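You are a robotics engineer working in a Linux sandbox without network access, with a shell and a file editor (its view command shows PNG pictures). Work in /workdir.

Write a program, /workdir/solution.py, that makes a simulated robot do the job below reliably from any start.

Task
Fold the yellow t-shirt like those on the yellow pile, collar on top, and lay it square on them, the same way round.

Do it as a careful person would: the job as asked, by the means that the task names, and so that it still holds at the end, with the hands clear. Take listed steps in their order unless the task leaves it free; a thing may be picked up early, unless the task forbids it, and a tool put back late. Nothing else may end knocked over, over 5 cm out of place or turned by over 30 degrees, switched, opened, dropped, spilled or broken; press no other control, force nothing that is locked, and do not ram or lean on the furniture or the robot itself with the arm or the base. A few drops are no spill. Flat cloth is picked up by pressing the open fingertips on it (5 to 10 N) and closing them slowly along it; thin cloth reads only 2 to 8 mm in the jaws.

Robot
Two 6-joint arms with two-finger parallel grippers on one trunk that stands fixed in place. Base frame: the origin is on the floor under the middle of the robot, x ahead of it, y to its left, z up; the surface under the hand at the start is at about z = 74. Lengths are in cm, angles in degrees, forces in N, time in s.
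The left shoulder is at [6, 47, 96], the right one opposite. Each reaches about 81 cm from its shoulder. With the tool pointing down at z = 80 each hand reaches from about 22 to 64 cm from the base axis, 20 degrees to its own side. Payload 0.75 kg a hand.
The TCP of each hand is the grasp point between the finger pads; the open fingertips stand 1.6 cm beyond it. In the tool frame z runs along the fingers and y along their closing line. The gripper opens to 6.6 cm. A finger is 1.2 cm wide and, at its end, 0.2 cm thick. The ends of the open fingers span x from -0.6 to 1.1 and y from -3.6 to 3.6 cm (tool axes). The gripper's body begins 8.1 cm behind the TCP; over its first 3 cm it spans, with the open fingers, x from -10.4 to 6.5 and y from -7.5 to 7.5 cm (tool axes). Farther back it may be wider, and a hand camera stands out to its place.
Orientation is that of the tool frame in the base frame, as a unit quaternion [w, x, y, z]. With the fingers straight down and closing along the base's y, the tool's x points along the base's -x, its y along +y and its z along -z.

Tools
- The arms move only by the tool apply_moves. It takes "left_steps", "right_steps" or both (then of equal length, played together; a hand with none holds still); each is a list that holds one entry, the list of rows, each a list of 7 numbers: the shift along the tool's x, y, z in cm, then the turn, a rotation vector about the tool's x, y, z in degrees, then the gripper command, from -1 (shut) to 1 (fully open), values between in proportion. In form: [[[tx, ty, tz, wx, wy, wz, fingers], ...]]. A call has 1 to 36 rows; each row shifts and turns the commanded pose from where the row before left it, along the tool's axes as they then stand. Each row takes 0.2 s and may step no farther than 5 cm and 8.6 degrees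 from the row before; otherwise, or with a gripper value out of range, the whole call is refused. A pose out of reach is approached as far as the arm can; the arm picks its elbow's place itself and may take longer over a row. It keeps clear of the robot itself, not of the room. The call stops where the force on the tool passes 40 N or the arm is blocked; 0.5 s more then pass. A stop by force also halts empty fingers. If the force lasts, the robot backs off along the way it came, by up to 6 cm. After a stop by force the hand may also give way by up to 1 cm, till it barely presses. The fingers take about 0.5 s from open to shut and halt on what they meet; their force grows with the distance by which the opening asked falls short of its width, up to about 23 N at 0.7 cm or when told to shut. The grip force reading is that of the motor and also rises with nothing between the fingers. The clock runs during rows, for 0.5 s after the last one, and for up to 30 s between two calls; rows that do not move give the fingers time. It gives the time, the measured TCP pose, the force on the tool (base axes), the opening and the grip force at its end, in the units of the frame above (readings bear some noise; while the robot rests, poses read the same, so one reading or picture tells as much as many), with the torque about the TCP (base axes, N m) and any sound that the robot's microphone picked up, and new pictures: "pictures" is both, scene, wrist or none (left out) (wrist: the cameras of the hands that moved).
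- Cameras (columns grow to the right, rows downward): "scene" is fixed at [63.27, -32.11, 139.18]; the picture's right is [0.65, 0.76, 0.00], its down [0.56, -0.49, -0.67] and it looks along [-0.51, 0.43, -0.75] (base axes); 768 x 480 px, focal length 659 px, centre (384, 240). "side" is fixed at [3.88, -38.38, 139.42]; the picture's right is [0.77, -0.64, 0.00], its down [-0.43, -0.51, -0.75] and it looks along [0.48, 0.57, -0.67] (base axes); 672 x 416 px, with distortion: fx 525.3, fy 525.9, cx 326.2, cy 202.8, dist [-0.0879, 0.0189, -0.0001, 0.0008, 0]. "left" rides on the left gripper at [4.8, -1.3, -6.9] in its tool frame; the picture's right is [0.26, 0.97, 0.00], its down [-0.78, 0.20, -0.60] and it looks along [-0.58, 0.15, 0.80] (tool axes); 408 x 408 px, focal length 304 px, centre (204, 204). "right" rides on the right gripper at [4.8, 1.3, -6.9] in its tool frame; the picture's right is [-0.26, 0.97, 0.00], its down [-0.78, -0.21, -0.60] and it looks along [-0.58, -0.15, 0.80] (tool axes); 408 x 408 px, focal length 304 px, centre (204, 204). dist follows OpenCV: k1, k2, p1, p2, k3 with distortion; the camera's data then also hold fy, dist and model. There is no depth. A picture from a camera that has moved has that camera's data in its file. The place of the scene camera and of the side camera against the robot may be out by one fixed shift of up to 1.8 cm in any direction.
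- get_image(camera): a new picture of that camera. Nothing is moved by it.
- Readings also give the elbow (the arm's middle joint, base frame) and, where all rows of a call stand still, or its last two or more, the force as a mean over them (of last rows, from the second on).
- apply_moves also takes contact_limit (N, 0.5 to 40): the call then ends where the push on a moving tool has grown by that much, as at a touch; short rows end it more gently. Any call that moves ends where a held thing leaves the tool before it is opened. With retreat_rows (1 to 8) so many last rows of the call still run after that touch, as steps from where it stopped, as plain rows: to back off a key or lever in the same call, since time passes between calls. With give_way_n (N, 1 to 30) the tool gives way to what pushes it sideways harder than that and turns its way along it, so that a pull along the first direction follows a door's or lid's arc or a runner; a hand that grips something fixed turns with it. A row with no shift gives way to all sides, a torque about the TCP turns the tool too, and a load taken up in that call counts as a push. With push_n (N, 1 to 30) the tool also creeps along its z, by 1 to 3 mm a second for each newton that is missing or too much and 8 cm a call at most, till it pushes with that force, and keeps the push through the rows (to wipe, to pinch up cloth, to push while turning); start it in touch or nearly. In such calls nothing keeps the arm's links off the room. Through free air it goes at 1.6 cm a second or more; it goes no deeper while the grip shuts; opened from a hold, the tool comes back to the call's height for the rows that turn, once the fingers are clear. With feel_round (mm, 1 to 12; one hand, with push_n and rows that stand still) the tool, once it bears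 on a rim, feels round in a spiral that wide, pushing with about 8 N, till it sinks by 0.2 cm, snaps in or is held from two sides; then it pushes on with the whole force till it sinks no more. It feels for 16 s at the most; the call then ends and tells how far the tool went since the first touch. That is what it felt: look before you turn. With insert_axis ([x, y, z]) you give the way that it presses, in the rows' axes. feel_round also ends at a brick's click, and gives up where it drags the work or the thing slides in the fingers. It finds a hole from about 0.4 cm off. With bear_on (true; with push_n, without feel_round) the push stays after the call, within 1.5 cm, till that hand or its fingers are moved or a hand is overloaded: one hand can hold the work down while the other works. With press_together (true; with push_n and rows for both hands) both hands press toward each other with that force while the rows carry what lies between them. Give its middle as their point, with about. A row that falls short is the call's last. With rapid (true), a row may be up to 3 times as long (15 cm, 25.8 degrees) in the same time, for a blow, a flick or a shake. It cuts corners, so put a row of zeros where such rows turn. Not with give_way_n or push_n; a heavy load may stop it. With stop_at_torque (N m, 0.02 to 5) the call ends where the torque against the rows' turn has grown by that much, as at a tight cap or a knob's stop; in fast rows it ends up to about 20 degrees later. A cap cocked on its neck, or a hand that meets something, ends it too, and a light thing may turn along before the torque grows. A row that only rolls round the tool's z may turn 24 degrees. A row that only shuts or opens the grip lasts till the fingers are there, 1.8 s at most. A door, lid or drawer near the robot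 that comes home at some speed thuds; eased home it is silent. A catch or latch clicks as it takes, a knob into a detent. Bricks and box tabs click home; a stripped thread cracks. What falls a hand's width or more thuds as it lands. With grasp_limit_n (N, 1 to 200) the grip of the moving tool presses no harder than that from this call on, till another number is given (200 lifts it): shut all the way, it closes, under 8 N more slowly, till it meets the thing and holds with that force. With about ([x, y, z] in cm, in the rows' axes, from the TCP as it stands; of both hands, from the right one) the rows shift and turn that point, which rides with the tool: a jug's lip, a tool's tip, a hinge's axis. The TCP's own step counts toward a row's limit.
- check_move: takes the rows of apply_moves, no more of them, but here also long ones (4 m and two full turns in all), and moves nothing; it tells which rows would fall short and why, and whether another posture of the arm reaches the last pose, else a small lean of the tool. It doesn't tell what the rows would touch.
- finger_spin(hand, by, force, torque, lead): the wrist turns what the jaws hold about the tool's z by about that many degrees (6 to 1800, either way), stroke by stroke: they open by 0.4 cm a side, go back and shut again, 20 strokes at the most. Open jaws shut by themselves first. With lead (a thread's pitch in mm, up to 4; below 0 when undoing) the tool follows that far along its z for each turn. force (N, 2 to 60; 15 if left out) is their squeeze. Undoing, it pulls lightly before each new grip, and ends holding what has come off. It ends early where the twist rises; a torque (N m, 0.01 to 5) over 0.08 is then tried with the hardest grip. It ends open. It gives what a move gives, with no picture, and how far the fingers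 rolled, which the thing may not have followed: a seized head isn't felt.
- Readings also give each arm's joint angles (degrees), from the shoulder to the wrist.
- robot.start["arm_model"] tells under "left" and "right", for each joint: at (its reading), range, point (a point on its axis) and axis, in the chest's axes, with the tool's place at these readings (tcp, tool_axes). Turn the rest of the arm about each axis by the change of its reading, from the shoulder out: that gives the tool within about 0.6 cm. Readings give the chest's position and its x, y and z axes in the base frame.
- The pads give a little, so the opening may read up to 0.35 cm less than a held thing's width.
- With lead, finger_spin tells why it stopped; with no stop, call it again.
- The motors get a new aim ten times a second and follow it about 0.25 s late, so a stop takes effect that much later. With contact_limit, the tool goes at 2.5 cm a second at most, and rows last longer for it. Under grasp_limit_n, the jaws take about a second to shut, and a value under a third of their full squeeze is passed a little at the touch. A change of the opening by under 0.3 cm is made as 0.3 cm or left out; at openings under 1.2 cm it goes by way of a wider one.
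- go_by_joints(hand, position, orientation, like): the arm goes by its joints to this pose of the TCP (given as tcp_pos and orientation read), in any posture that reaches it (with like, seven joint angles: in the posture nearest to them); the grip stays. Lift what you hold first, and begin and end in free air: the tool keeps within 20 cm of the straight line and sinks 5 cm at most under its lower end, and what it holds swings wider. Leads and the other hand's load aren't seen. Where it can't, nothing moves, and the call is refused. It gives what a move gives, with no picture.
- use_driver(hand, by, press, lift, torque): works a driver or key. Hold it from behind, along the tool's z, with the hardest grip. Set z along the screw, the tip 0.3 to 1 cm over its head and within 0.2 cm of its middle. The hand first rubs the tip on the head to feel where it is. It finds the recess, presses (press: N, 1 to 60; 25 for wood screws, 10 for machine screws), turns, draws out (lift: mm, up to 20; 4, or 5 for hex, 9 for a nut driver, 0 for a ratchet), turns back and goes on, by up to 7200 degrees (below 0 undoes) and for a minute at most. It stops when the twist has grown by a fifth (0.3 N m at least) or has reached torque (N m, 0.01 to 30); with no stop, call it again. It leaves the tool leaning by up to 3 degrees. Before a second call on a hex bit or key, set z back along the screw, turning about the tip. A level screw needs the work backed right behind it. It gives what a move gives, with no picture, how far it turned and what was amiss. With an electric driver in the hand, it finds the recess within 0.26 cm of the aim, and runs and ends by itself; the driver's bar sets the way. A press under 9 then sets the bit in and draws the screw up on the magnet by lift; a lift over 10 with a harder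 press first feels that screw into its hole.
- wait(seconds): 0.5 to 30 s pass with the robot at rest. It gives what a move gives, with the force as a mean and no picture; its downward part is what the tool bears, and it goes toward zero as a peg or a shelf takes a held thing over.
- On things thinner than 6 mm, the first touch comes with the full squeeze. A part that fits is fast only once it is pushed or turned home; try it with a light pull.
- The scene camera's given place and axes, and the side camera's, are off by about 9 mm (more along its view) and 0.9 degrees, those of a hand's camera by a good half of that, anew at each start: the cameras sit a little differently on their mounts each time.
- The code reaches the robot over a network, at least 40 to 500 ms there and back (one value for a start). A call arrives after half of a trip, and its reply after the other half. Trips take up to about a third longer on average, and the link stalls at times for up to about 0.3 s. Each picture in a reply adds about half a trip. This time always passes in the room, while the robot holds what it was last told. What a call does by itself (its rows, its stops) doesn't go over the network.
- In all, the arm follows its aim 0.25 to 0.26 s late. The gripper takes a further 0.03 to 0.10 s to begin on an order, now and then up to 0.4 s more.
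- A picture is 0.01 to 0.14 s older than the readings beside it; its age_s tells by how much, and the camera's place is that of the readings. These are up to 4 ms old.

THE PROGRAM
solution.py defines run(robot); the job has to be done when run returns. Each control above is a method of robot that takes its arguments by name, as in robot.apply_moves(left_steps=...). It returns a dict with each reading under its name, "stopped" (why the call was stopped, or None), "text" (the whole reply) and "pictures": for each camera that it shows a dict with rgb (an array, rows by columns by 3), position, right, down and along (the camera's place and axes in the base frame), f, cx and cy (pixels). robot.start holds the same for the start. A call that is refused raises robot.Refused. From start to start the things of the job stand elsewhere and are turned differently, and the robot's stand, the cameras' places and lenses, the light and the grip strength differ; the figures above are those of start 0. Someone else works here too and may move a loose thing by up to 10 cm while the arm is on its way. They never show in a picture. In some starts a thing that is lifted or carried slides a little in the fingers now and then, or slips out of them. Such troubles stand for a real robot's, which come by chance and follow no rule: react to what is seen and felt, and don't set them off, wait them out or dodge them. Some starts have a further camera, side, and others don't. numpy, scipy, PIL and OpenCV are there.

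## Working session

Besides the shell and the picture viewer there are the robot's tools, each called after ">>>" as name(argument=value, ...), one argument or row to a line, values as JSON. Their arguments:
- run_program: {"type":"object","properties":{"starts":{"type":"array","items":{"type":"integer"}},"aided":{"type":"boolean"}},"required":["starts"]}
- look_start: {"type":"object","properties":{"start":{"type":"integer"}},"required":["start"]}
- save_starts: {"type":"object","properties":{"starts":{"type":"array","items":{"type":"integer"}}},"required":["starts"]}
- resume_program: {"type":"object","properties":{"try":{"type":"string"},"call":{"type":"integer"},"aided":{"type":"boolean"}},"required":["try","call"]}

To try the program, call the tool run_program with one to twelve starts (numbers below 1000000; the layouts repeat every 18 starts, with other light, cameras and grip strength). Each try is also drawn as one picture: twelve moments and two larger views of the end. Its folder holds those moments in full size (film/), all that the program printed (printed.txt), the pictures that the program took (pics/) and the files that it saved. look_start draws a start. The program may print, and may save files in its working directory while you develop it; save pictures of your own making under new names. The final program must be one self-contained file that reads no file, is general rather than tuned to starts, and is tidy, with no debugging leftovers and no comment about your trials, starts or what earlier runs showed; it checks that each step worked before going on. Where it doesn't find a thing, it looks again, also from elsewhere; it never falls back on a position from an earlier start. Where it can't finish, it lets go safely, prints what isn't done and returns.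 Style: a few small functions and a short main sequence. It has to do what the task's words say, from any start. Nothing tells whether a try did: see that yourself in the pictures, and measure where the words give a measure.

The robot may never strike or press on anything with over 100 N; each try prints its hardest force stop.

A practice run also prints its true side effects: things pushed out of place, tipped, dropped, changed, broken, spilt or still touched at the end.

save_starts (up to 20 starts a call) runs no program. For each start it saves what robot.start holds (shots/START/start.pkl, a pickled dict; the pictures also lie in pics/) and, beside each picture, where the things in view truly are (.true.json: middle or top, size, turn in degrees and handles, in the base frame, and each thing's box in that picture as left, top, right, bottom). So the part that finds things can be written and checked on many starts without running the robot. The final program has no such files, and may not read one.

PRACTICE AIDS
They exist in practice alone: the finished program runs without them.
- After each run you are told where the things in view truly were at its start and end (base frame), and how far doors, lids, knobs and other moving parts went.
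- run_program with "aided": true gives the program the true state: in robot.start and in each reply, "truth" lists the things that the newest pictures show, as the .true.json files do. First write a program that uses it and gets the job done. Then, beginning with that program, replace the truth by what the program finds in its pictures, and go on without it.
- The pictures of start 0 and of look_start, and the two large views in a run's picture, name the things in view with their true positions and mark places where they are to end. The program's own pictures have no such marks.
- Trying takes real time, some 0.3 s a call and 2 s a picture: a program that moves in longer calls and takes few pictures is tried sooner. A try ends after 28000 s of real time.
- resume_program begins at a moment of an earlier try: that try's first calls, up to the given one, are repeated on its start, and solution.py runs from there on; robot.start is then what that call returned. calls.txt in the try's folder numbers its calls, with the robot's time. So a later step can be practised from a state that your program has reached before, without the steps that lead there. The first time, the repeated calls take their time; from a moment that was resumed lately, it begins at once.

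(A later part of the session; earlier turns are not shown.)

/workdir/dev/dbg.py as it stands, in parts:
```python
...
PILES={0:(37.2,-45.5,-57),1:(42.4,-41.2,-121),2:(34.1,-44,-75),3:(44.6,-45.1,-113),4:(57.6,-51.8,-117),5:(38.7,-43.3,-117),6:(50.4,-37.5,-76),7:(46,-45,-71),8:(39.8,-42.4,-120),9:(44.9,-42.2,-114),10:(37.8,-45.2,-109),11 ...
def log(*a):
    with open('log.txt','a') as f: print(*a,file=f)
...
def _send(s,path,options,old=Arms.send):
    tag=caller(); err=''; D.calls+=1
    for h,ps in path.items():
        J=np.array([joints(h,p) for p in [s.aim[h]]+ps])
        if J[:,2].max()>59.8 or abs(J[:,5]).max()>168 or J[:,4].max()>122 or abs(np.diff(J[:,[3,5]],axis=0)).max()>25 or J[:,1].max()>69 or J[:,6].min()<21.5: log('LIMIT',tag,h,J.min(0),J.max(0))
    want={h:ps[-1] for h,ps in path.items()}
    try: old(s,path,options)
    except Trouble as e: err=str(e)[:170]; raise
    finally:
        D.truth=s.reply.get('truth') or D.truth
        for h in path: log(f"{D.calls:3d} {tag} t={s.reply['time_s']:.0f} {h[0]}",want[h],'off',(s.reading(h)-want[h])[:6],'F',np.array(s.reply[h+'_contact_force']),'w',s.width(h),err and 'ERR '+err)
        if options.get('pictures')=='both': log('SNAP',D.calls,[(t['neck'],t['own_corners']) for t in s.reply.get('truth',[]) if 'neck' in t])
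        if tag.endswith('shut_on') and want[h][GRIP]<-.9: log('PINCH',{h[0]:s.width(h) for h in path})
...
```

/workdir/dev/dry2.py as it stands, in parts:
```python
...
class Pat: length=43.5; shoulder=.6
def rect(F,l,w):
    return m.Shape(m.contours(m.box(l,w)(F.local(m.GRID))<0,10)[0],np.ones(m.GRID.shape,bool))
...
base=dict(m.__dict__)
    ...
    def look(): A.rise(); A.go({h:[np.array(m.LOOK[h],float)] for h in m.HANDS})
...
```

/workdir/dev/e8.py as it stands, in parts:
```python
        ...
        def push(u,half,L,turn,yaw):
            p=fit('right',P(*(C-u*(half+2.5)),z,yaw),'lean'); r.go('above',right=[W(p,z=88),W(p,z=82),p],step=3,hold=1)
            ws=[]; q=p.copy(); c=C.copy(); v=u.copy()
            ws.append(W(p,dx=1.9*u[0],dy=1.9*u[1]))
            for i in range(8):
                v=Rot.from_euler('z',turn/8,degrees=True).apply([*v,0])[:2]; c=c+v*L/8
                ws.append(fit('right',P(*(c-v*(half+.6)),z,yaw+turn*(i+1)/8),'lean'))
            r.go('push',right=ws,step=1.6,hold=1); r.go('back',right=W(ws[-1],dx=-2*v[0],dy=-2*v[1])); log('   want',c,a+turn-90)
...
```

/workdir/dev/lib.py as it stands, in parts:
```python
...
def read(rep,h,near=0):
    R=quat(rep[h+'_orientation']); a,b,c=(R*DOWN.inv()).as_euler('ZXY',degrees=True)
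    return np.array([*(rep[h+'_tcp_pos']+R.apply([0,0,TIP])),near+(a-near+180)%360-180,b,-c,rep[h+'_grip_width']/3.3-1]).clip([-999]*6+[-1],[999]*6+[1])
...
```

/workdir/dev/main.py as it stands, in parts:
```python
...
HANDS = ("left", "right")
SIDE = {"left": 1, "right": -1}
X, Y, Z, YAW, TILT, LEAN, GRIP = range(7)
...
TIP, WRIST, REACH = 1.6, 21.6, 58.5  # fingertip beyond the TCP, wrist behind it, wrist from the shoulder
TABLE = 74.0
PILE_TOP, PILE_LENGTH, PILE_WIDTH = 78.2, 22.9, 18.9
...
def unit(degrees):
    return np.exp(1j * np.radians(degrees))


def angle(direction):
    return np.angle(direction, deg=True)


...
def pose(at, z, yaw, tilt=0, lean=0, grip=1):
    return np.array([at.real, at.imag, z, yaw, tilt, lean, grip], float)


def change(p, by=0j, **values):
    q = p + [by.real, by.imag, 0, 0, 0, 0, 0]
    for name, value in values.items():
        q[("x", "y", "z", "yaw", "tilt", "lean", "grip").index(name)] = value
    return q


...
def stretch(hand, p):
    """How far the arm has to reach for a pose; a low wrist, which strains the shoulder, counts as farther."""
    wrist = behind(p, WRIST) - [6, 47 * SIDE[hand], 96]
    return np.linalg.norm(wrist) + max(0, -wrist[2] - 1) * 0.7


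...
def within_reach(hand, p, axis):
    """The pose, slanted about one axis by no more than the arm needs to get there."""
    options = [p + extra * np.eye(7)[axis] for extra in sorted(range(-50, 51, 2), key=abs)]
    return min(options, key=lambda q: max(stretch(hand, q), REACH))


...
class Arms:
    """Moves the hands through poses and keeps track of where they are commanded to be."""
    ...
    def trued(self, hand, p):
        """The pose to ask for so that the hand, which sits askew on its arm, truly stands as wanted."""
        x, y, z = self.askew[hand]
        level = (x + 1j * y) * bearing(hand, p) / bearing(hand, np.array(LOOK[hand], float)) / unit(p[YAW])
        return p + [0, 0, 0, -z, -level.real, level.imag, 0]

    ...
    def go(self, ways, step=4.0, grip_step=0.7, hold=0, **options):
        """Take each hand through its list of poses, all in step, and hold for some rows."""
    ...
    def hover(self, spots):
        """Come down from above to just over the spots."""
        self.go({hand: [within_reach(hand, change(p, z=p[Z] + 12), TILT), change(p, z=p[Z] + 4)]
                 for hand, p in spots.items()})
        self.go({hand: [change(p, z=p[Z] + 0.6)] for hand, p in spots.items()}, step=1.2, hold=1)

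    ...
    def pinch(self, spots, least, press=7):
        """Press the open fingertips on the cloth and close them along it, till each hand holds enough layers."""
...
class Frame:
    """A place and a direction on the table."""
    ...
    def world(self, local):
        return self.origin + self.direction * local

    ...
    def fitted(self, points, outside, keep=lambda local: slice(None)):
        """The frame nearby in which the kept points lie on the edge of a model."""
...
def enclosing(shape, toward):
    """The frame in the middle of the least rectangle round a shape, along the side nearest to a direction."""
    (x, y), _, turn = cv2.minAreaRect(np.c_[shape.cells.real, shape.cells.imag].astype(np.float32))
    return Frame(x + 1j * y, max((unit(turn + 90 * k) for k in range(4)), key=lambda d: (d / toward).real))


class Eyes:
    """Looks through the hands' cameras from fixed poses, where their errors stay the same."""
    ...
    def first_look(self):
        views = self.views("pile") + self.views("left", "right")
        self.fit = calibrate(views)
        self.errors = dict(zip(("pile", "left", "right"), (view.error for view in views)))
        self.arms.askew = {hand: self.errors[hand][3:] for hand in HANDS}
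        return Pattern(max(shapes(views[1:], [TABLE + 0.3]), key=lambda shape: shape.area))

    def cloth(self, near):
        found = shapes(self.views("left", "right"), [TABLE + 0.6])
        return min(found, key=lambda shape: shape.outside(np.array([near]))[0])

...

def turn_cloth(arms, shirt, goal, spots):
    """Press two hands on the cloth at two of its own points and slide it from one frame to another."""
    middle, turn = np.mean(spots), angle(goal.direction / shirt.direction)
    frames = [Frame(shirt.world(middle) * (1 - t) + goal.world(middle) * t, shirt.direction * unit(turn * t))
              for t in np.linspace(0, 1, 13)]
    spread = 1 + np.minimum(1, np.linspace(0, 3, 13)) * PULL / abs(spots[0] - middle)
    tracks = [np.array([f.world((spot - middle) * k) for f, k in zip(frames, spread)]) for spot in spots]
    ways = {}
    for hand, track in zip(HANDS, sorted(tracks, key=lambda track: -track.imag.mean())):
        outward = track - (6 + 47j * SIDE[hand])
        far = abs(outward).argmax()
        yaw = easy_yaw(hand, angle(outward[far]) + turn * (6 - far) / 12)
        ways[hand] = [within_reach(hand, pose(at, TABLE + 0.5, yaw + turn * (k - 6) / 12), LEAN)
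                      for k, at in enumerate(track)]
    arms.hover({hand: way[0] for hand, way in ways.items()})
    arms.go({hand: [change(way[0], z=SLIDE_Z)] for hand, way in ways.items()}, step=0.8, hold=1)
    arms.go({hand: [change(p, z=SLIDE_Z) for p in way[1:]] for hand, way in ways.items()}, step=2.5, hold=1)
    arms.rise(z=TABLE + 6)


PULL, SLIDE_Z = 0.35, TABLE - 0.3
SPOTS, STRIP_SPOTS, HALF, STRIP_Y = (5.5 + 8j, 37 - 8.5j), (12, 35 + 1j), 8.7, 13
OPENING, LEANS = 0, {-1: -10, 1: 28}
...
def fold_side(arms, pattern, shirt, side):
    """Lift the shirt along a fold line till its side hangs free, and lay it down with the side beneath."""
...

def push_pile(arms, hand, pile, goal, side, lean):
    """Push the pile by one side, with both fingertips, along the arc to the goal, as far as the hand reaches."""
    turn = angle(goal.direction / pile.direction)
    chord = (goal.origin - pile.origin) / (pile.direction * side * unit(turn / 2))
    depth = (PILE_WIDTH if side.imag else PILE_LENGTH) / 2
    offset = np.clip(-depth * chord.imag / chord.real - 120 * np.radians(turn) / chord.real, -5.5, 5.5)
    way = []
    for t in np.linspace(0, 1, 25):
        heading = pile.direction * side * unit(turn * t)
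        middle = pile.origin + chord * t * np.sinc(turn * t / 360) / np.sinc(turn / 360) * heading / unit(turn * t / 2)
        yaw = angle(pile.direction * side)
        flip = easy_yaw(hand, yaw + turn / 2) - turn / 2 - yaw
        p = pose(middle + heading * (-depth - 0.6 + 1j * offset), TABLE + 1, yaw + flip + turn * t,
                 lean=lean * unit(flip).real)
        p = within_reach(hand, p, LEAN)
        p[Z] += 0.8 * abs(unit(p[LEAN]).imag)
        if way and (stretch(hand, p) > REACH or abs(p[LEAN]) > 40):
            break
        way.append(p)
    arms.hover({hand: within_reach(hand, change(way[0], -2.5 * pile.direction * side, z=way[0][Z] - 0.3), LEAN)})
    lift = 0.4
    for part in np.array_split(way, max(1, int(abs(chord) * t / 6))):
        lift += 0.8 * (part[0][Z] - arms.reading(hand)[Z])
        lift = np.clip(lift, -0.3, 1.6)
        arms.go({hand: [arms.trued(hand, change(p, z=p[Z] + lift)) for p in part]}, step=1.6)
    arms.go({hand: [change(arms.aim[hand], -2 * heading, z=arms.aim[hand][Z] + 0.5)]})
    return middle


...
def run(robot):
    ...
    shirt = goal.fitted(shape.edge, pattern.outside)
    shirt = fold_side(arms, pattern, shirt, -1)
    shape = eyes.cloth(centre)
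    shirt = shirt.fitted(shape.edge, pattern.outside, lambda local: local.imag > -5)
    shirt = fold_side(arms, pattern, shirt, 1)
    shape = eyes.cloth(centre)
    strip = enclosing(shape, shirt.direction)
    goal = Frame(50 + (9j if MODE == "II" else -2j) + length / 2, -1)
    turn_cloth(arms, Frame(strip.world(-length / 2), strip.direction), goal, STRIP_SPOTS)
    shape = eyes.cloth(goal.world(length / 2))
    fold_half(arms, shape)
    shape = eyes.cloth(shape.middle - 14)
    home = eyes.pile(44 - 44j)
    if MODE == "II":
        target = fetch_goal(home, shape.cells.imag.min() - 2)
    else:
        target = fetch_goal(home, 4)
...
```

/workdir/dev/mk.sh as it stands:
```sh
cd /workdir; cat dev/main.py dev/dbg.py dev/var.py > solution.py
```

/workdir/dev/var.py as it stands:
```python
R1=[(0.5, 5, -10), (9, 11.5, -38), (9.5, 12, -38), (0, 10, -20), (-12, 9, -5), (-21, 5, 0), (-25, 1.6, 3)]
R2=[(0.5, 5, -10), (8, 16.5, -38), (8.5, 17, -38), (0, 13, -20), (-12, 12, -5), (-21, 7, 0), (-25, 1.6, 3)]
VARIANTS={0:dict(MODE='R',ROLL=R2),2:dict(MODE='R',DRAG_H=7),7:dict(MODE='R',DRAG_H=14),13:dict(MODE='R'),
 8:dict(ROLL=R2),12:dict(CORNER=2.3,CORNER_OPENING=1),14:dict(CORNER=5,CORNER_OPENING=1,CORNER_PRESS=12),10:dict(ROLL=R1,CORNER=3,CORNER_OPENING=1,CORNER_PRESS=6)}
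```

View /tmp/a.png

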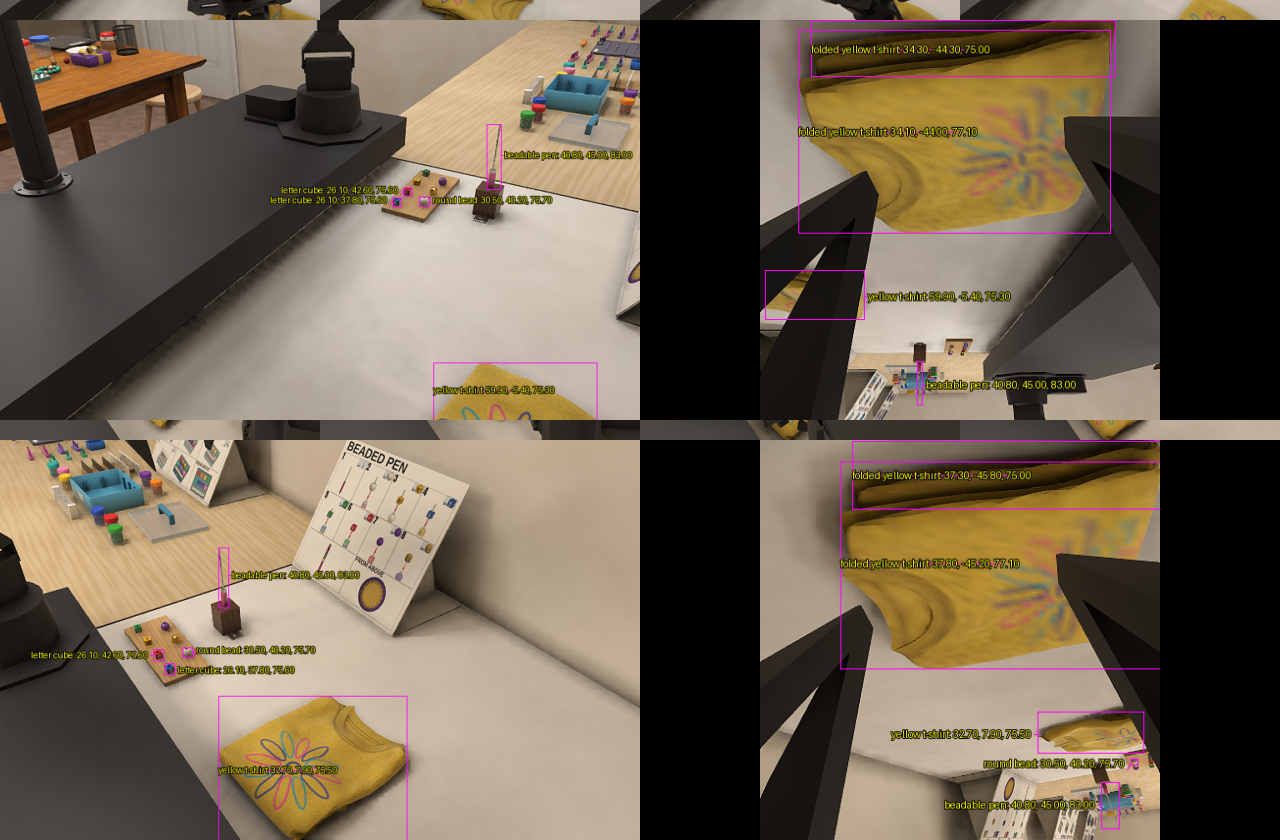

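```bash
cd /workdir
python3 - <<'E'
s=open('dev/main.py').read()
i=s.index('def push_pile(')
s=s[:i]+'''def push_way(pile, goal, side, lean):
    """The right hand's poses for pushing the pile by one side along the arc to the goal, and how awkward that is."""
    turn = angle(goal.direction / pile.direction)
    chord = (goal.origin - pile.origin) / (pile.direction * side * unit(turn / 2))
    if chord.real < 0.5:
        return np.inf, []
    depth, breadth = np.array([PILE_WIDTH, PILE_LENGTH])[::1 if side.imag else -1] / 2
    offset = -depth * chord.imag / chord.real - 120 * np.radians(turn) / chord.real
    cost = 1 + abs(chord) / 30 + (angle(chord) / 16) ** 4 + (offset / (breadth - 5.5)) ** 4
    if cost > 30:
        return np.inf, []
    offset = np.clip(offset, 5.5 - breadth, breadth - 5.5)
    t = np.linspace(0, 1, int(abs(chord) / 1.5) + 2)
    heading = pile.direction * side * unit(turn * t)
    middle = pile.origin + chord * t * np.sinc(turn * t / 360) / np.sinc(turn / 360) * heading / unit(turn * t / 2)
    tips = middle + heading * (-depth - 0.5 + 1j * offset)
    tips, t = np.r_[tips[0] - 2 * heading[0], tips], np.r_[0, t]
    cost += max(0, 24.5 - tips.real.min()) + max(0, 33 - middle.real.min()) + max(0, middle.imag.max() - DOCK.origin.imag - 3)
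    outward = tips - (6 - 47j)
    yaw = angle(heading[0]) + turn * t
    yaw -= 360 * np.round((yaw - angle(outward)).mean() / 360)
    if abs(yaw - angle(outward)).max() > 160:
        yaw, lean = yaw - 180 * np.sign((yaw - angle(outward)).mean()), -lean
    way = [within_reach("right", pose(at, TABLE + 0.6, a, lean=lean), LEAN) for at, a in zip(tips, yaw)] if cost < 9 else []
    return cost + max([(abs(p[LEAN] - lean) / 14) ** 2 + max(0, stretch("right", p) - REACH) for p in way], default=99), way


def plan_push(pile, goal, lean):
    """The first of the one or two pushes that bring the pile to the goal most easily."""
    def best(start, end):
        ahead = (end.origin - start.origin) / start.direction / unit(angle(end.direction / start.direction) / 2)
        return push_way(start, end, 1j ** round(angle(ahead) / 90), lean)

    options = [best(pile, goal)]
    for turn in range(-30, 31, 15):
        for along in range(-24, 25, 3):
            for via in (Frame(pile.world(along * unit(turn / 2)), pile.direction * unit(turn)),
                        Frame(goal.world(along * unit(turn / 2)), goal.direction * unit(turn))):
                cost, way = best(pile, via)
                if cost < options[0][0]:
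                    options.append((cost + best(via, goal)[0], way, via))
    return min(options, key=lambda option: option[0])[1:] + (goal,)


def move_pile(arms, eyes, pile, goal, top, near, lean):
    """Slide the pile, push by push, till it stands at the goal."""
    for _ in range(5):
        if abs(pile.origin - goal.origin) < near and abs(angle(pile.direction / goal.direction)) < 4 * near:
            break
        way, via = plan_push(pile, goal, lean)[:2]
        if not way:
            break
        way = [arms.trued("right", p) for p in way]
        arms.hover({"right": way[0]})
        arms.go({"right": [arms.aim["right"]]}, hold=3, push_n=RIDE)
        arms.go({"right": [change(p, z=arms.aim["right"][Z]) for p in way[1:]]}, step=1.8, hold=1, push_n=RIDE)
        back = (way[0] - way[1]) @ [1, 1j, 0, 0, 0, 0, 0] * unit(way[-1][YAW] - way[0][YAW])
        arms.go({"right": [change(arms.aim["right"], back, z=TABLE + 2)]})
        pile = eyes.pile(via.origin, top)
    return pile


DOCK, RIDE = Frame(35.5 - 11j, unit(14)), 2
HALF_OPENING, INSET, TENSION, HALF_LEANS = 0.5, 1.8, 0.3, (26, 20)
GATHER_H, GATHER_U, DRAG_H, DRAG_OPENING, DRAG_AT = 15, 24.2, 10, 0.2, 2.2
SNAP = dict(pictures="both")


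class Crest:
    """Both hands holding the cloth near its two edges, on a line across it."""

    def __init__(self, arms, width):
        self.arms, self.half = arms, width / 2 - INSET

    def poses(self, frame, forward, z, tilt=0, grip=-1):
        leans = dict(zip(HANDS, HALF_LEANS))
        return {hand: within_reach(hand, pose(frame.world(forward + 1j * SIDE[hand] * self.half), z,
                                              angle(frame.direction) - 90 * SIDE[hand], -SIDE[hand] * tilt,
                                              leans[hand], grip), LEAN) for hand in HANDS}

    def take(self, frame, forward, opening, least, press=7):
        self.arms.pinch(self.poses(frame, forward, TABLE + 1, 0, opening), least, press)
        self.half += TENSION

    def follow(self, frame, floor, points, **options):
        ways = [self.poses(frame, forward, floor + z, *rest) for forward, z, *rest in points]
        self.arms.go({hand: [way[hand] for way in ways] for hand in HANDS}, **options)

    def release(self, frame, floor, forward, z, tilt, away):
        self.follow(frame, floor, [(forward, z + 0.1, tilt, -0.2), (forward + away, z + 3, tilt, -0.2),
                                   (forward + away, 12, min(0, tilt), -0.2)], step=2.5)


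def across(shape, toward, at):
    """The frame on the cloth's middle line at some way from its middle, and its width there."""
    frame = enclosing(shape, toward)
    local = frame.local(shape.cells)
    at = at(local.real.min(), local.real.max())
    side = local.imag[abs(local.real - at) < 2]
    return Frame(frame.world(at + 0.5j * (side.min() + side.max())), frame.direction), np.ptp(side)


def gather(arms, shape):
    strip, width = across(shape, DOCK.direction, lambda near, far: far - GATHER_U)
    crest = Crest(arms, width)
    crest.take(strip, 0, HALF_OPENING, 0.5)
    end = 15.3 - DOCK.local(strip.origin).real
    crest.follow(strip, TABLE, [(0.5, 5, -10), (7, GATHER_H - 1, -34), (8.5, GATHER_H, -38)], step=2, hold=1)
    crest.follow(strip, TABLE, [(6, 0.7 * GATHER_H, -30), (end + 1.5, 5, -15), (end, 2, -8)], step=2, hold=1)
    crest.release(strip, TABLE, end, 2, -8, -0.5)


def drag_onto(arms, shape, pile):
    packet, width = across(shape, pile.direction, lambda near, far: near + DRAG_AT)
    crest = Crest(arms, width)
    crest.take(packet, 0, DRAG_OPENING, 0.3)
    crest.follow(packet, TABLE, [(0.5, 5, -10), (0, 4.2 + DRAG_H, -22)], step=2, **SNAP)
    end = -11.7 + DRAG_AT
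    crest.follow(pile, PILE_TOP, [(5, DRAG_H, -20)], step=1.6, **SNAP)
    crest.follow(pile, PILE_TOP, [(end + 0.03 * (DRAG_H ** 2 - 5), DRAG_H, -8)], step=1.6, **SNAP)
    crest.follow(pile, PILE_TOP, [(end + 0.03 * (h * h - 5), h, 0) for h in np.linspace(DRAG_H, 2.4, 4)[1:]], step=1.6, hold=1, **SNAP)
    crest.release(pile, PILE_TOP, end, 2.4, 0, -0.3)


def run(robot):
    arms = Arms(robot)
    eyes = Eyes(arms)
    pattern = eyes.first_look()
    shirt, length = pattern.frame, pattern.length
    centre = shirt.world(length / 2)
    centre = max(centre.real, 45) + 1j * (centre.imag + np.clip(1 - centre.imag, -4.5, 4.5))
    goal = Frame(centre + 1j * length / 2, -1j)
    turn_cloth(arms, shirt, goal, SPOTS)
    shape = eyes.cloth(centre)
    shirt = goal.fitted(shape.edge, pattern.outside)
    shirt = fold_side(arms, pattern, shirt, -1)
    shape = eyes.cloth(centre)
    shirt = shirt.fitted(shape.edge, pattern.outside, lambda local: local.imag > -5)
    shirt = fold_side(arms, pattern, shirt, 1)
    shape = eyes.cloth(centre)
    strip = enclosing(shape, shirt.direction)
    goal = Frame(DOCK.world(15.3 + GATHER_U - 1.3), -DOCK.direction)
    turn_cloth(arms, Frame(strip.world(-length / 2), strip.direction), goal, STRIP_SPOTS, 4j)
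    shape = eyes.cloth(goal.world(length / 2))
    gather(arms, shape)
    shape = eyes.cloth(DOCK.world(26))
    home = eyes.pile(44 - 44j)
    pile = move_pile(arms, eyes, home, DOCK, PILE_TOP, 2.2, 0)
    shape = eyes.cloth(DOCK.world(26))
    drag_onto(arms, shape, pile)
    pile = eyes.pile(pile.origin, PILE_TOP + 1)
    move_pile(arms, eyes, pile, home, PILE_TOP + 1, 2, 7)
'''
s=s.replace('def turn_cloth(arms, shirt, goal, spots):','def turn_cloth(arms, shirt, goal, spots, bulge=0):')
s=s.replace('Frame(shirt.world(middle) * (1 - t) + goal.world(middle) * t, shirt.direction * unit(turn * t))','Frame(shirt.world(middle) * (1 - t) + goal.world(middle) * t + bulge * 4 * t * (1 - t), shirt.direction * unit(turn * t))')
s=s.replace("(12, 35 + 1j)","(15, 36 + 1j)")
open('dev/main.py','w').write(s)
d=open('dev/dry2.py').read()
i=d.index("    y=9j if")
d=d[:i]+'''    K=m.DOCK; g2=F(K.world(15.3+m.GATHER_U-1.3),-K.direction)
    m.turn_cloth(A,g,g2,m.STRIP_SPOTS,4j); look(); m.gather(A,rect(F(g2.world(21.2),K.direction),45,18)); look(); P=rect(F(K.world(27),K.direction),25,18)
    x,yy,a=m.PILES[s]; home=F(x+1j*yy,m.unit(a+90))
    class E:
        def pile(s,near,top):
            look(); m.log('== pushed to',f'{last[0].origin:.1f} {m.angle(last[0].direction):.0f}'); return last[0]
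    last=[0]; pp=base['plan_push']
    def plan(*a):
        import time; t=time.time(); r=pp(*a); last[0]=r[1]; w=np.array(r[0]); m.log('== plan',w[0],w[-1],'%.1fs'%(time.time()-t)); return r
    m.plan_push=plan
    m.move_pile(A,E(),home,K,78,2,0); m.drag_onto(A,P,K); look(); m.move_pile(A,E(),K,home,78,2,7)
os.system("grep -E 'LIMIT|==' log.txt | cut -c1-150")
'''
open('dev/dry2.py','w').write(d)
E
echo "VARIANTS={}" > dev/var.py; sh dev/mk.sh; python3 dev/dry2.py 0 1 2 4 6 8 11 13 15
```

```text
== 0
LIMIT turn_cloth left [ 44.3  61.1  54.2 -64.8  10.2   0.   43. ] [47.7 70.6 58.5 -0.  74.  78.7 47.8]
LIMIT turn_cloth/rise left [45.  62.6 57.5 -0.  14.9  0.  46.6] [45.  70.6 58.1 -0.  19.3  0.  46.6]
== plan [ 25.5 -53.1  74.6  33.    0.    0.    1. ] [ 34.7 -47.1  74.6  33.    0.    0.    1. ] 1.7s
== pushed to 44.7-40.6j 33
== plan [ 49.3 -51.9  74.6 123.    0.    0.    1. ] [ 35.7 -21.2  74.6 104.    0.    0.    1. ] 1.9s
== pushed to 35.5-11.0j 14
== plan [ 32.3   0.5  74.6 -76.    0.    7.    1. ] [ 39.1 -32.4  74.6 -57.    0.    7.    1. ] 1.9s
== pushed to 44.7-40.6j 33
== plan [ 56.4 -33.   74.6  33.    0.   -7.    1. ] [ 47.2 -39.   74.6  33.    0.   -7.    1. ] 1.3s
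== pushed to 37.2-45.5j 33
== 1
LIMIT turn_cloth left [ 41.1  55.7  55.  -32.9   9.7   0.   44.3] [45.4 70.6 58.4 -0.  71.1 76.2 49.7]
LIMIT turn_cloth/rise left [45.  62.6 57.5 -0.  14.9  0.  46.6] [45.  70.6 58.1 -0.  19.3  0.  46.6]
== plan [ 54.4 -48.4  74.6 149.    0.    0.    1. ] [ 44.9 -42.7  74.6 149.    0.    0.    1. ] 2.2s
== pushed to 34.7-36.6j -31
== plan [ 32.7 -49.3  74.6  59.    0.    0.    1. ] [ 42.6 -19.5  74.6 104.    0.    0.    1. ] 1.4s
== pushed to 35.5-11.0j 14
== plan [ 34.1   1.   74.6 -76.    0.    7.    1. ] [  43.7  -30.4   74.6 -121.     0.     7.     1. ] 1.6s
== pushed to 37.3-38.1j -31
== plan [ 25.3 -30.9  74.6 -31.    0.    7.    1. ] [ 32.2 -35.   74.6 -31.    0.    7.    1. ] 1.2s
== pushed to 42.4-41.2j -31
== 2
LIMIT turn_cloth left [ 41.1  55.7  55.  -32.9   9.7   0.   44.3] [45.4 70.6 58.4 -0.  71.1 76.2 49.7]
LIMIT turn_cloth/rise left [45.  62.6 57.5 -0.  14.9  0.  46.6] [45.  70.6 58.1 -0.  19.3  0.  46.6]
== plan [ 34.4 -56.3  74.6 105.    0.    0.    1. ] [ 35.1 -21.4  74.6 104.    0.    0.    1. ] 1.0s
== pushed to 35.5-11.0j 14
== plan [ 33.6   0.8  74.6 -76.    0.    7.    1. ] [ 38.3 -32.6  74.6 -75.    0.    7.    1. ] 1.7s
== pushed to 39.9-42.4j 15
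== plan [ 53.4 -38.8  74.6  15.    0.   -7.    1. ] [ 45.6 -40.9  74.6  15.    0.   -7.    1. ] 0.9s
== pushed to 34.1-44.0j 15
== 4
LIMIT rise left [34.  57.1 58.6 -0.  74.7  0.  54.4] [34.  58.9 59.9  0.  88.5  0.  54.4]
LIMIT  left [ 34.   -5.7  50.7 -14.3  85.  -40.3  23.8] [ 55.4  57.3  59.9  -0.  108.    0.   54.4]
LIMIT fold_side left [ 21.4  34.3  52.1  31.4  53.4 -83.   51.4] [ 26.   79.2  60.8  38.8  98.9 -59.9  62.6]
LIMIT fold_side left [ 21.8  47.7  56.2  27.7  67.7 -75.   56.8] [ 23.6  71.4  59.7  31.4  81.4 -70.4  61.4]
LIMIT turn_cloth left [ 52.3  68.7  59.6 -18.4  76.4  87.1  42.4] [ 52.3  70.1  59.6 -18.3  77.6  87.5  42.4]
LIMIT turn_cloth left [ 44.9  61.8  54.6 -59.9  10.7   0.   42.4] [52.3 70.6 59.6 -0.  76.4 87.5 47.2]
LIMIT turn_cloth/rise left [45.  62.6 57.5 -0.  14.9  0.  46.6] [45.  70.6 58.1 -0.  19.3  0.  46.6]
== plan [ 70.6 -57.   74.6 -27.    0.   20.    1. ] [ 46.9 -45.   74.6 -12.    0.    0.    1. ] 2.5s
== pushed to 35.0-43.8j -12
== plan [ 33.8 -55.8  74.6  78.    0.    0.    1. ] [ 39.2 -20.3  74.6 104.    0.    0.    1. ] 1.5s
== pushed to 35.5-11.0j 14
== plan [ 32.9   0.7  74.6 -76.    0.    7.    1. ] [  43.   -36.1   74.6 -102.     0.     7.     1. ] 2.2s
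== pushed to 40.6-45.8j -12
== plan [ 27.4 -41.2  74.6 -12.    0.    7.    1. ] [ 47.7 -44.8  74.6 -27.    0.    7.    1. ] 1.9s
== pushed to 57.6-51.8j -27
== 6
LIMIT turn_cloth left [ 41.1  55.7  55.  -32.9   9.7   0.   44.3] [45.4 70.6 58.4 -0.  71.1 76.2 49.7]
LIMIT turn_cloth/rise left [45.  62.6 57.5 -0.  14.9  0.  46.6] [45.  70.6 58.1 -0.  19.3  0.  46.6]
== plan [ 55.8 -48.5  74.6 104.    0.    0.    1. ] [ 40.4 -20.   74.6 104.    0.    0.    1. ] 2.3s
== pushed to 35.5-11.0j 14
== plan [ 30.1  -0.   74.6 -76.    0.    7.    1. ] [ 45.5 -28.5  74.6 -76.    0.    7.    1. ] 1.5s
== pushed to 50.4-37.5j 14
== 8
LIMIT turn_cloth left [ 41.1  55.7  55.  -32.9   9.7   0.   44.3] [45.4 70.6 58.4 -0.  71.1 76.2 49.7]
LIMIT turn_cloth/rise left [45.  62.6 57.5 -0.  14.9  0.  46.6] [45.  70.6 58.1 -0.  19.3  0.  46.6]
== plan [ 51.9 -49.4  74.6 150.    0.    0.    1. ] [ 45.  -45.4  74.6 150.    0.    0.    1. ] 2.2s
== pushed to 34.6-39.4j -30
== plan [ 32.3 -51.9  74.6  60.    0.    0.    1. ] [ 42.1 -19.6  74.6 104.    0.    0.    1. ] 1.6s
== pushed to 35.5-11.0j 14
== plan [ 32.9   0.7  74.6 -76.    0.    7.    1. ] [  45.1  -34.    74.6 -120.     0.     7.     1. ] 1.4s
== pushed to 39.8-42.4j -30
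== 11
LIMIT rise left [34.  57.1 58.6 -0.  74.7  0.  54.4] [34.  58.9 59.9  0.  88.5  0.  54.4]
LIMIT  left [ 34.   -5.7  50.7 -14.3  85.  -40.3  23.8] [ 55.4  57.3  59.9  -0.  108.    0.   54.4]
LIMIT fold_side left [ 21.4  34.3  52.1  31.4  53.4 -83.   51.4] [ 26.   79.2  60.8  38.8  98.9 -59.9  62.6]
LIMIT fold_side left [ 21.8  47.7  56.2  27.7  67.7 -75.   56.8] [ 23.6  71.4  59.7  31.4  81.4 -70.4  61.4]
LIMIT turn_cloth left [ 52.3  68.7  59.6 -18.4  76.4  87.1  42.4] [ 52.3  70.1  59.6 -18.3  77.6  87.5  42.4]
LIMIT turn_cloth left [ 44.9  61.8  54.6 -59.9  10.7   0.   42.4] [52.3 70.6 59.6 -0.  76.4 87.5 47.2]
LIMIT turn_cloth/rise left [45.  62.6 57.5 -0.  14.9  0.  46.6] [45.  70.6 58.1 -0.  19.3  0.  46.6]
== plan [ 62.  -59.6  74.6  91.    0.    0.    1. ] [ 47.1 -18.4  74.6 104.    0.    0.    1. ] 3.4s
== pushed to 41.3-9.5j 14
== plan [ 54.9  -6.2  74.6 194.    0.  -16.    1. ] [ 47.1  -8.1  74.6 194.    0.    0.    1. ] 1.1s
LIMIT move_pile/rise right [  42.5   56.9   58.4   -0.    75.8 -151.5   49. ] [  42.5   61.7   59.9    0.    94.4 -151.5   49. ]
LIMIT move_pile right [  42.5   -5.7   49.4  -14.3   81.1 -151.5   23.8] [ 55.4  57.   59.9   0.4 108.  -40.3  49. ]
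== pushed to 35.5-11.0j 14
== plan [ 32.6   0.6  74.6 -76.    0.    7.    1. ] [ 43.1 -38.   74.6 -89.    0.    7.    1. ] 2.9s
== pushed to 43.3-48.0j 1
== plan [ 29.4 -48.2  74.6   1.    0.    7.    1. ] [ 46.4 -47.9  74.6   1.    0.    7.    1. ] 1.9s
== pushed to 58.3-47.7j 1
== 13
LIMIT turn_cloth left [ 41.1  55.7  55.  -32.9   9.7   0.   44.3] [45.4 70.6 58.4 -0.  71.1 76.2 49.7]
LIMIT turn_cloth/rise left [45.  62.6 57.5 -0.  14.9  0.  46.6] [45.  70.6 58.1 -0.  19.3  0.  46.6]
== plan [ 25.1 -46.9  74.6  32.    0.    0.    1. ] [ 40.8 -38.3  74.6  47.    0.    0.    1. ] 1.3s
== pushed to 47.4-28.2j 47
== plan [ 54.3 -38.2  74.6 137.    0.    0.    1. ] [ 35.4 -21.3  74.6 104.    0.    0.    1. ] 1.5s
== pushed to 35.5-11.0j 14
== plan [ 31.5   0.3  74.6 -76.    0.    7.    1. ] [ 37.2 -25.1  74.6 -58.    0.    7.    1. ] 1.4s
== pushed to 43.4-32.9j 32
== plan [ 55.3 -25.5  74.6  32.    0.   -7.    1. ] [ 45.9 -31.4  74.6  32.    0.   -7.    1. ] 1.3s
== pushed to 35.8-37.7j 32
== 15
LIMIT turn_cloth left [ 41.1  55.7  55.  -32.9   9.7   0.   44.3] [45.4 70.6 58.4 -0.  71.1 76.2 49.7]
LIMIT turn_cloth/rise left [45.  62.6 57.5 -0.  14.9  0.  46.6] [45.  70.6 58.1 -0.  19.3  0.  46.6]
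== plan [ 65.4 -45.1  74.6 157.    0.   -4.    1. ] [ 49.4 -37.2  74.6 172.    0.    0.    1. ] 2.5s
== pushed to 37.2-37.6j -8
== plan [ 37.4 -49.7  74.6  82.    0.    0.    1. ] [ 39.7 -20.2  74.6 104.    0.    0.    1. ] 1.3s
== pushed to 35.5-11.0j 14
== plan [ 34.1   1.   74.6 -76.    0.    7.    1. ] [  43.2  -27.2   74.6 -113.     0.     7.     1. ] 2.1s
== pushed to 37.9-35.7j -23
== plan [ 25.1 -30.3  74.6 -23.    0.    7.    1. ] [ 40.7 -36.9  74.6 -23.    0.    7.    1. ] 1.7s
== pushed to 51.7-41.6j -23
```

```bash
cd /workdir; python3 - <<'E'
s=open('dev/main.py').read()
s=s.replace('def push_way(pile, goal, side, lean):\n    """The right hand\'s poses','def push_way(hand, pile, goal, side, lean):\n    """The hand\'s poses')
s=s.replace('outward = tips - (6 - 47j)','outward = tips - (6 + 47j * SIDE[hand])')
s=s.replace('within_reach("right", pose(at, TABLE + 0.6','within_reach(hand, pose(at, TABLE + 0.6').replace('stretch("right", p) - REACH','stretch(hand, p) - REACH')
s=s.replace('return push_way(start, end,','return push_way("right", start, end,')
a=s.index('        way = [arms.trued("right", p) for p in way]'); b=s.index('        pile = eyes.pile(via.origin, top)')
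s=s[:a]+'        push(arms, "right", way)\n'+s[b:]
s=s.replace('def move_pile(','''def push(arms, hand, way):
    """Come down beside the pile and go along the way with the fingertips riding lightly on the table."""
    way = [arms.trued(hand, p) for p in way]
    arms.hover({hand: way[0]})
    arms.go({hand: [arms.aim[hand]]}, hold=3, push_n=RIDE)
    arms.go({hand: [change(p, z=arms.aim[hand][Z]) for p in way[1:]]}, step=1.8, hold=1, push_n=RIDE)
    back = (way[0] - way[1])[:2] @ [1, 1j] * unit(way[-1][YAW] - way[0][YAW])
    arms.go({hand: [change(arms.aim[hand], back, z=TABLE + 2)]})


def move_pile(''')
s=s.replace("DOCK, RIDE = Frame(35.5 - 11j, unit(14)), 2","DOCK, RIDE, BACK_LEAN = Frame(35.5 - 4j, unit(3)), 2, 7")
s=s.replace("STRIP_SPOTS, 4j)","STRIP_SPOTS)").replace(", bulge=0","").replace(" + bulge * 4 * t * (1 - t)","").replace("(15, 36 + 1j)","(16, 36 + 1j)").replace("(26, 20)","(24, 22)")
s=s.replace('''    move_pile(arms, eyes, pile, home, PILE_TOP + 1, 2, 7)
''','''    aside = Frame(pile.world(-9j), pile.direction)
    push(arms, "left", push_way("left", pile, aside, -1j, BACK_LEAN)[1])
    pile = eyes.pile(aside.origin, PILE_TOP + 1)
    move_pile(arms, eyes, pile, home, PILE_TOP + 1, 2, BACK_LEAN)
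''')
open('dev/main.py','w').write(s)
d=open('dev/dry2.py').read()
d=d.replace("STRIP_SPOTS,4j","STRIP_SPOTS").replace("m.move_pile(A,E(),K,home,78,2,7)","K2=F(K.world(-9j),K.direction); m.push(A,'left',m.push_way('left',K,K2,-1j,7)[1]); look(); m.move_pile(A,E(),K2,home,78,2,7)").replace("grep -E 'LIMIT|==' log.txt","grep -E 'LIMIT|==' log.txt | grep -v 'plan'")
open('dev/dry2.py','w').write(d)
E
sh dev/mk.sh; python3 dev/dry2.py 0 1 2 3 5 6 7 8 10 12 13 14 16
```

```text
== 0
LIMIT turn_cloth left [ 43.8  61.5  54.6 -61.7   8.6   0.   40.1] [53.5 67.4 59.   4.1 75.9 94.3 46.1]
== pushed to 35.5-4.0j 3
== pushed to 37.2-45.5j 33
== 1
LIMIT turn_cloth left [ 43.8  57.3  54.6 -55.3   8.3   0.   43.1] [47.5 65.4 58.5  0.  73.1 89.2 47.9]
== pushed to 34.1-37.6j -16
== pushed to 35.5-4.0j 3
== pushed to 37.3-38.1j -31
== pushed to 42.4-41.2j -31
== 2
LIMIT turn_cloth left [ 43.8  57.3  54.6 -55.3   8.3   0.   43.1] [47.5 65.4 58.5  0.  73.1 89.2 47.9]
== pushed to 35.5-4.0j 3
== pushed to 34.1-44.0j 15
== 3
LIMIT turn_cloth left [ 43.8  57.3  54.6 -55.3   8.3   0.   43.1] [47.5 65.4 58.5  0.  73.1 89.2 47.9]
== pushed to 33.6-40.4j -23
== pushed to 35.5-4.0j 3
== pushed to 39.1-42.8j -23
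== pushed to 44.6-45.1j -23
== 5
LIMIT turn_cloth left [ 43.8  57.3  54.6 -55.3   8.3   0.   43.1] [47.5 65.4 58.5  0.  73.1 89.2 47.9]
== pushed to 33.4-40.6j -27
== pushed to 35.5-4.0j 3
== pushed to 38.7-43.3j -27
== 6
LIMIT turn_cloth left [ 43.8  57.3  54.6 -55.3   8.3   0.   43.1] [47.5 65.4 58.5  0.  73.1 89.2 47.9]
== pushed to 35.5-4.0j 3
== pushed to 41.7-39.7j 14
== pushed to 50.4-37.5j 14
== 7
LIMIT turn_cloth left [ 43.8  57.3  54.6 -55.3   8.3   0.   43.1] [47.5 65.4 58.5  0.  73.1 89.2 47.9]
== pushed to 35.5-4.0j 3
== pushed to 46.0-45.0j 19
== 8
LIMIT turn_cloth left [ 43.8  57.3  54.6 -55.3   8.3   0.   43.1] [47.5 65.4 58.5  0.  73.1 89.2 47.9]
== pushed to 34.6-39.4j -30
== pushed to 35.5-4.0j 3
== pushed to 37.2-40.9j -30
== pushed to 39.8-42.4j -30
== 10
LIMIT turn_cloth left [ 43.8  57.3  54.6 -55.3   8.3   0.   43.1] [47.5 65.4 58.5  0.  73.1 89.2 47.9]
== pushed to 35.5-4.0j 3
== pushed to 37.8-45.2j -19
== 12
LIMIT turn_cloth left [ 43.8  57.3  54.6 -55.3   8.3   0.   43.1] [47.5 65.4 58.5  0.  73.1 89.2 47.9]
== pushed to 35.5-4.0j 3
== pushed to 41.6-41.2j 8
== 13
LIMIT turn_cloth left [ 43.8  57.3  54.6 -55.3   8.3   0.   43.1] [47.5 65.4 58.5  0.  73.1 89.2 47.9]
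== pushed to 47.4-28.2j 47
== pushed to 35.5-4.0j 3
== pushed to 40.9-34.5j 32
== pushed to 35.8-37.7j 32
== 14
LIMIT turn_cloth left [ 43.8  57.3  54.6 -55.3   8.3   0.   43.1] [47.5 65.4 58.5  0.  73.1 89.2 47.9]
== pushed to 35.5-4.0j 3
== pushed to 37.1-38.7j 2
== 16
LIMIT turn_cloth left [ 43.8  57.3  54.6 -55.3   8.3   0.   43.1] [47.5 65.4 58.5  0.  73.1 89.2 47.9]
== pushed to 35.5-4.0j 3
== pushed to 39.0-47.8j -13
```

```bash
cd /workdir; sed -i 's/(16, 36 + 1j)/(16 - 1.5j, 36 + 1j)/' dev/main.py; cat > dev/var.py <<'E'
VARIANTS={0:dict(DRAG_H=10),2:dict(DRAG_H=5),7:dict(DRAG_H=13),10:dict(DRAG_H=7,GATHER_H=19),12:dict(DRAG_H=10,GATHER_H=19),14:dict(DRAG_H=3.5),
 8:dict(DRAG_H=13,GATHER_H=19),16:dict(DRAG_H=7),13:dict(DRAG_H=15),6:dict(DRAG_H=10,GATHER_H=12)}
E
sed -i "s/log('SNAP',D.calls,\[(t\['neck'\],t\['own_corners'\]) for t in s.reply.get('truth',\[\]) if 'neck' in t\])/log('SNAP',D.calls,[(t['neck'],t['own_corners']) if 'neck' in t else (t['centre'][:2],t['yaw']) for t in s.reply.get('truth',[]) if 'shirt' in t['name']])/" dev/dbg.py; grep -n SNAP dev/dbg.py; sh dev/mk.sh; python3 dev/dry2.py 2 | head
```

```text
31:        if options.get('pictures')=='both': log('SNAP',D.calls,[(t['neck'],t['own_corners']) if 'neck' in t else (t['centre'][:2],t['yaw']) for t in s.reply.get('truth',[]) if 'shirt' in t['name']])
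== 2
== pushed to 35.5-4.0j 3
== pushed to 34.1-44.0j 15
```

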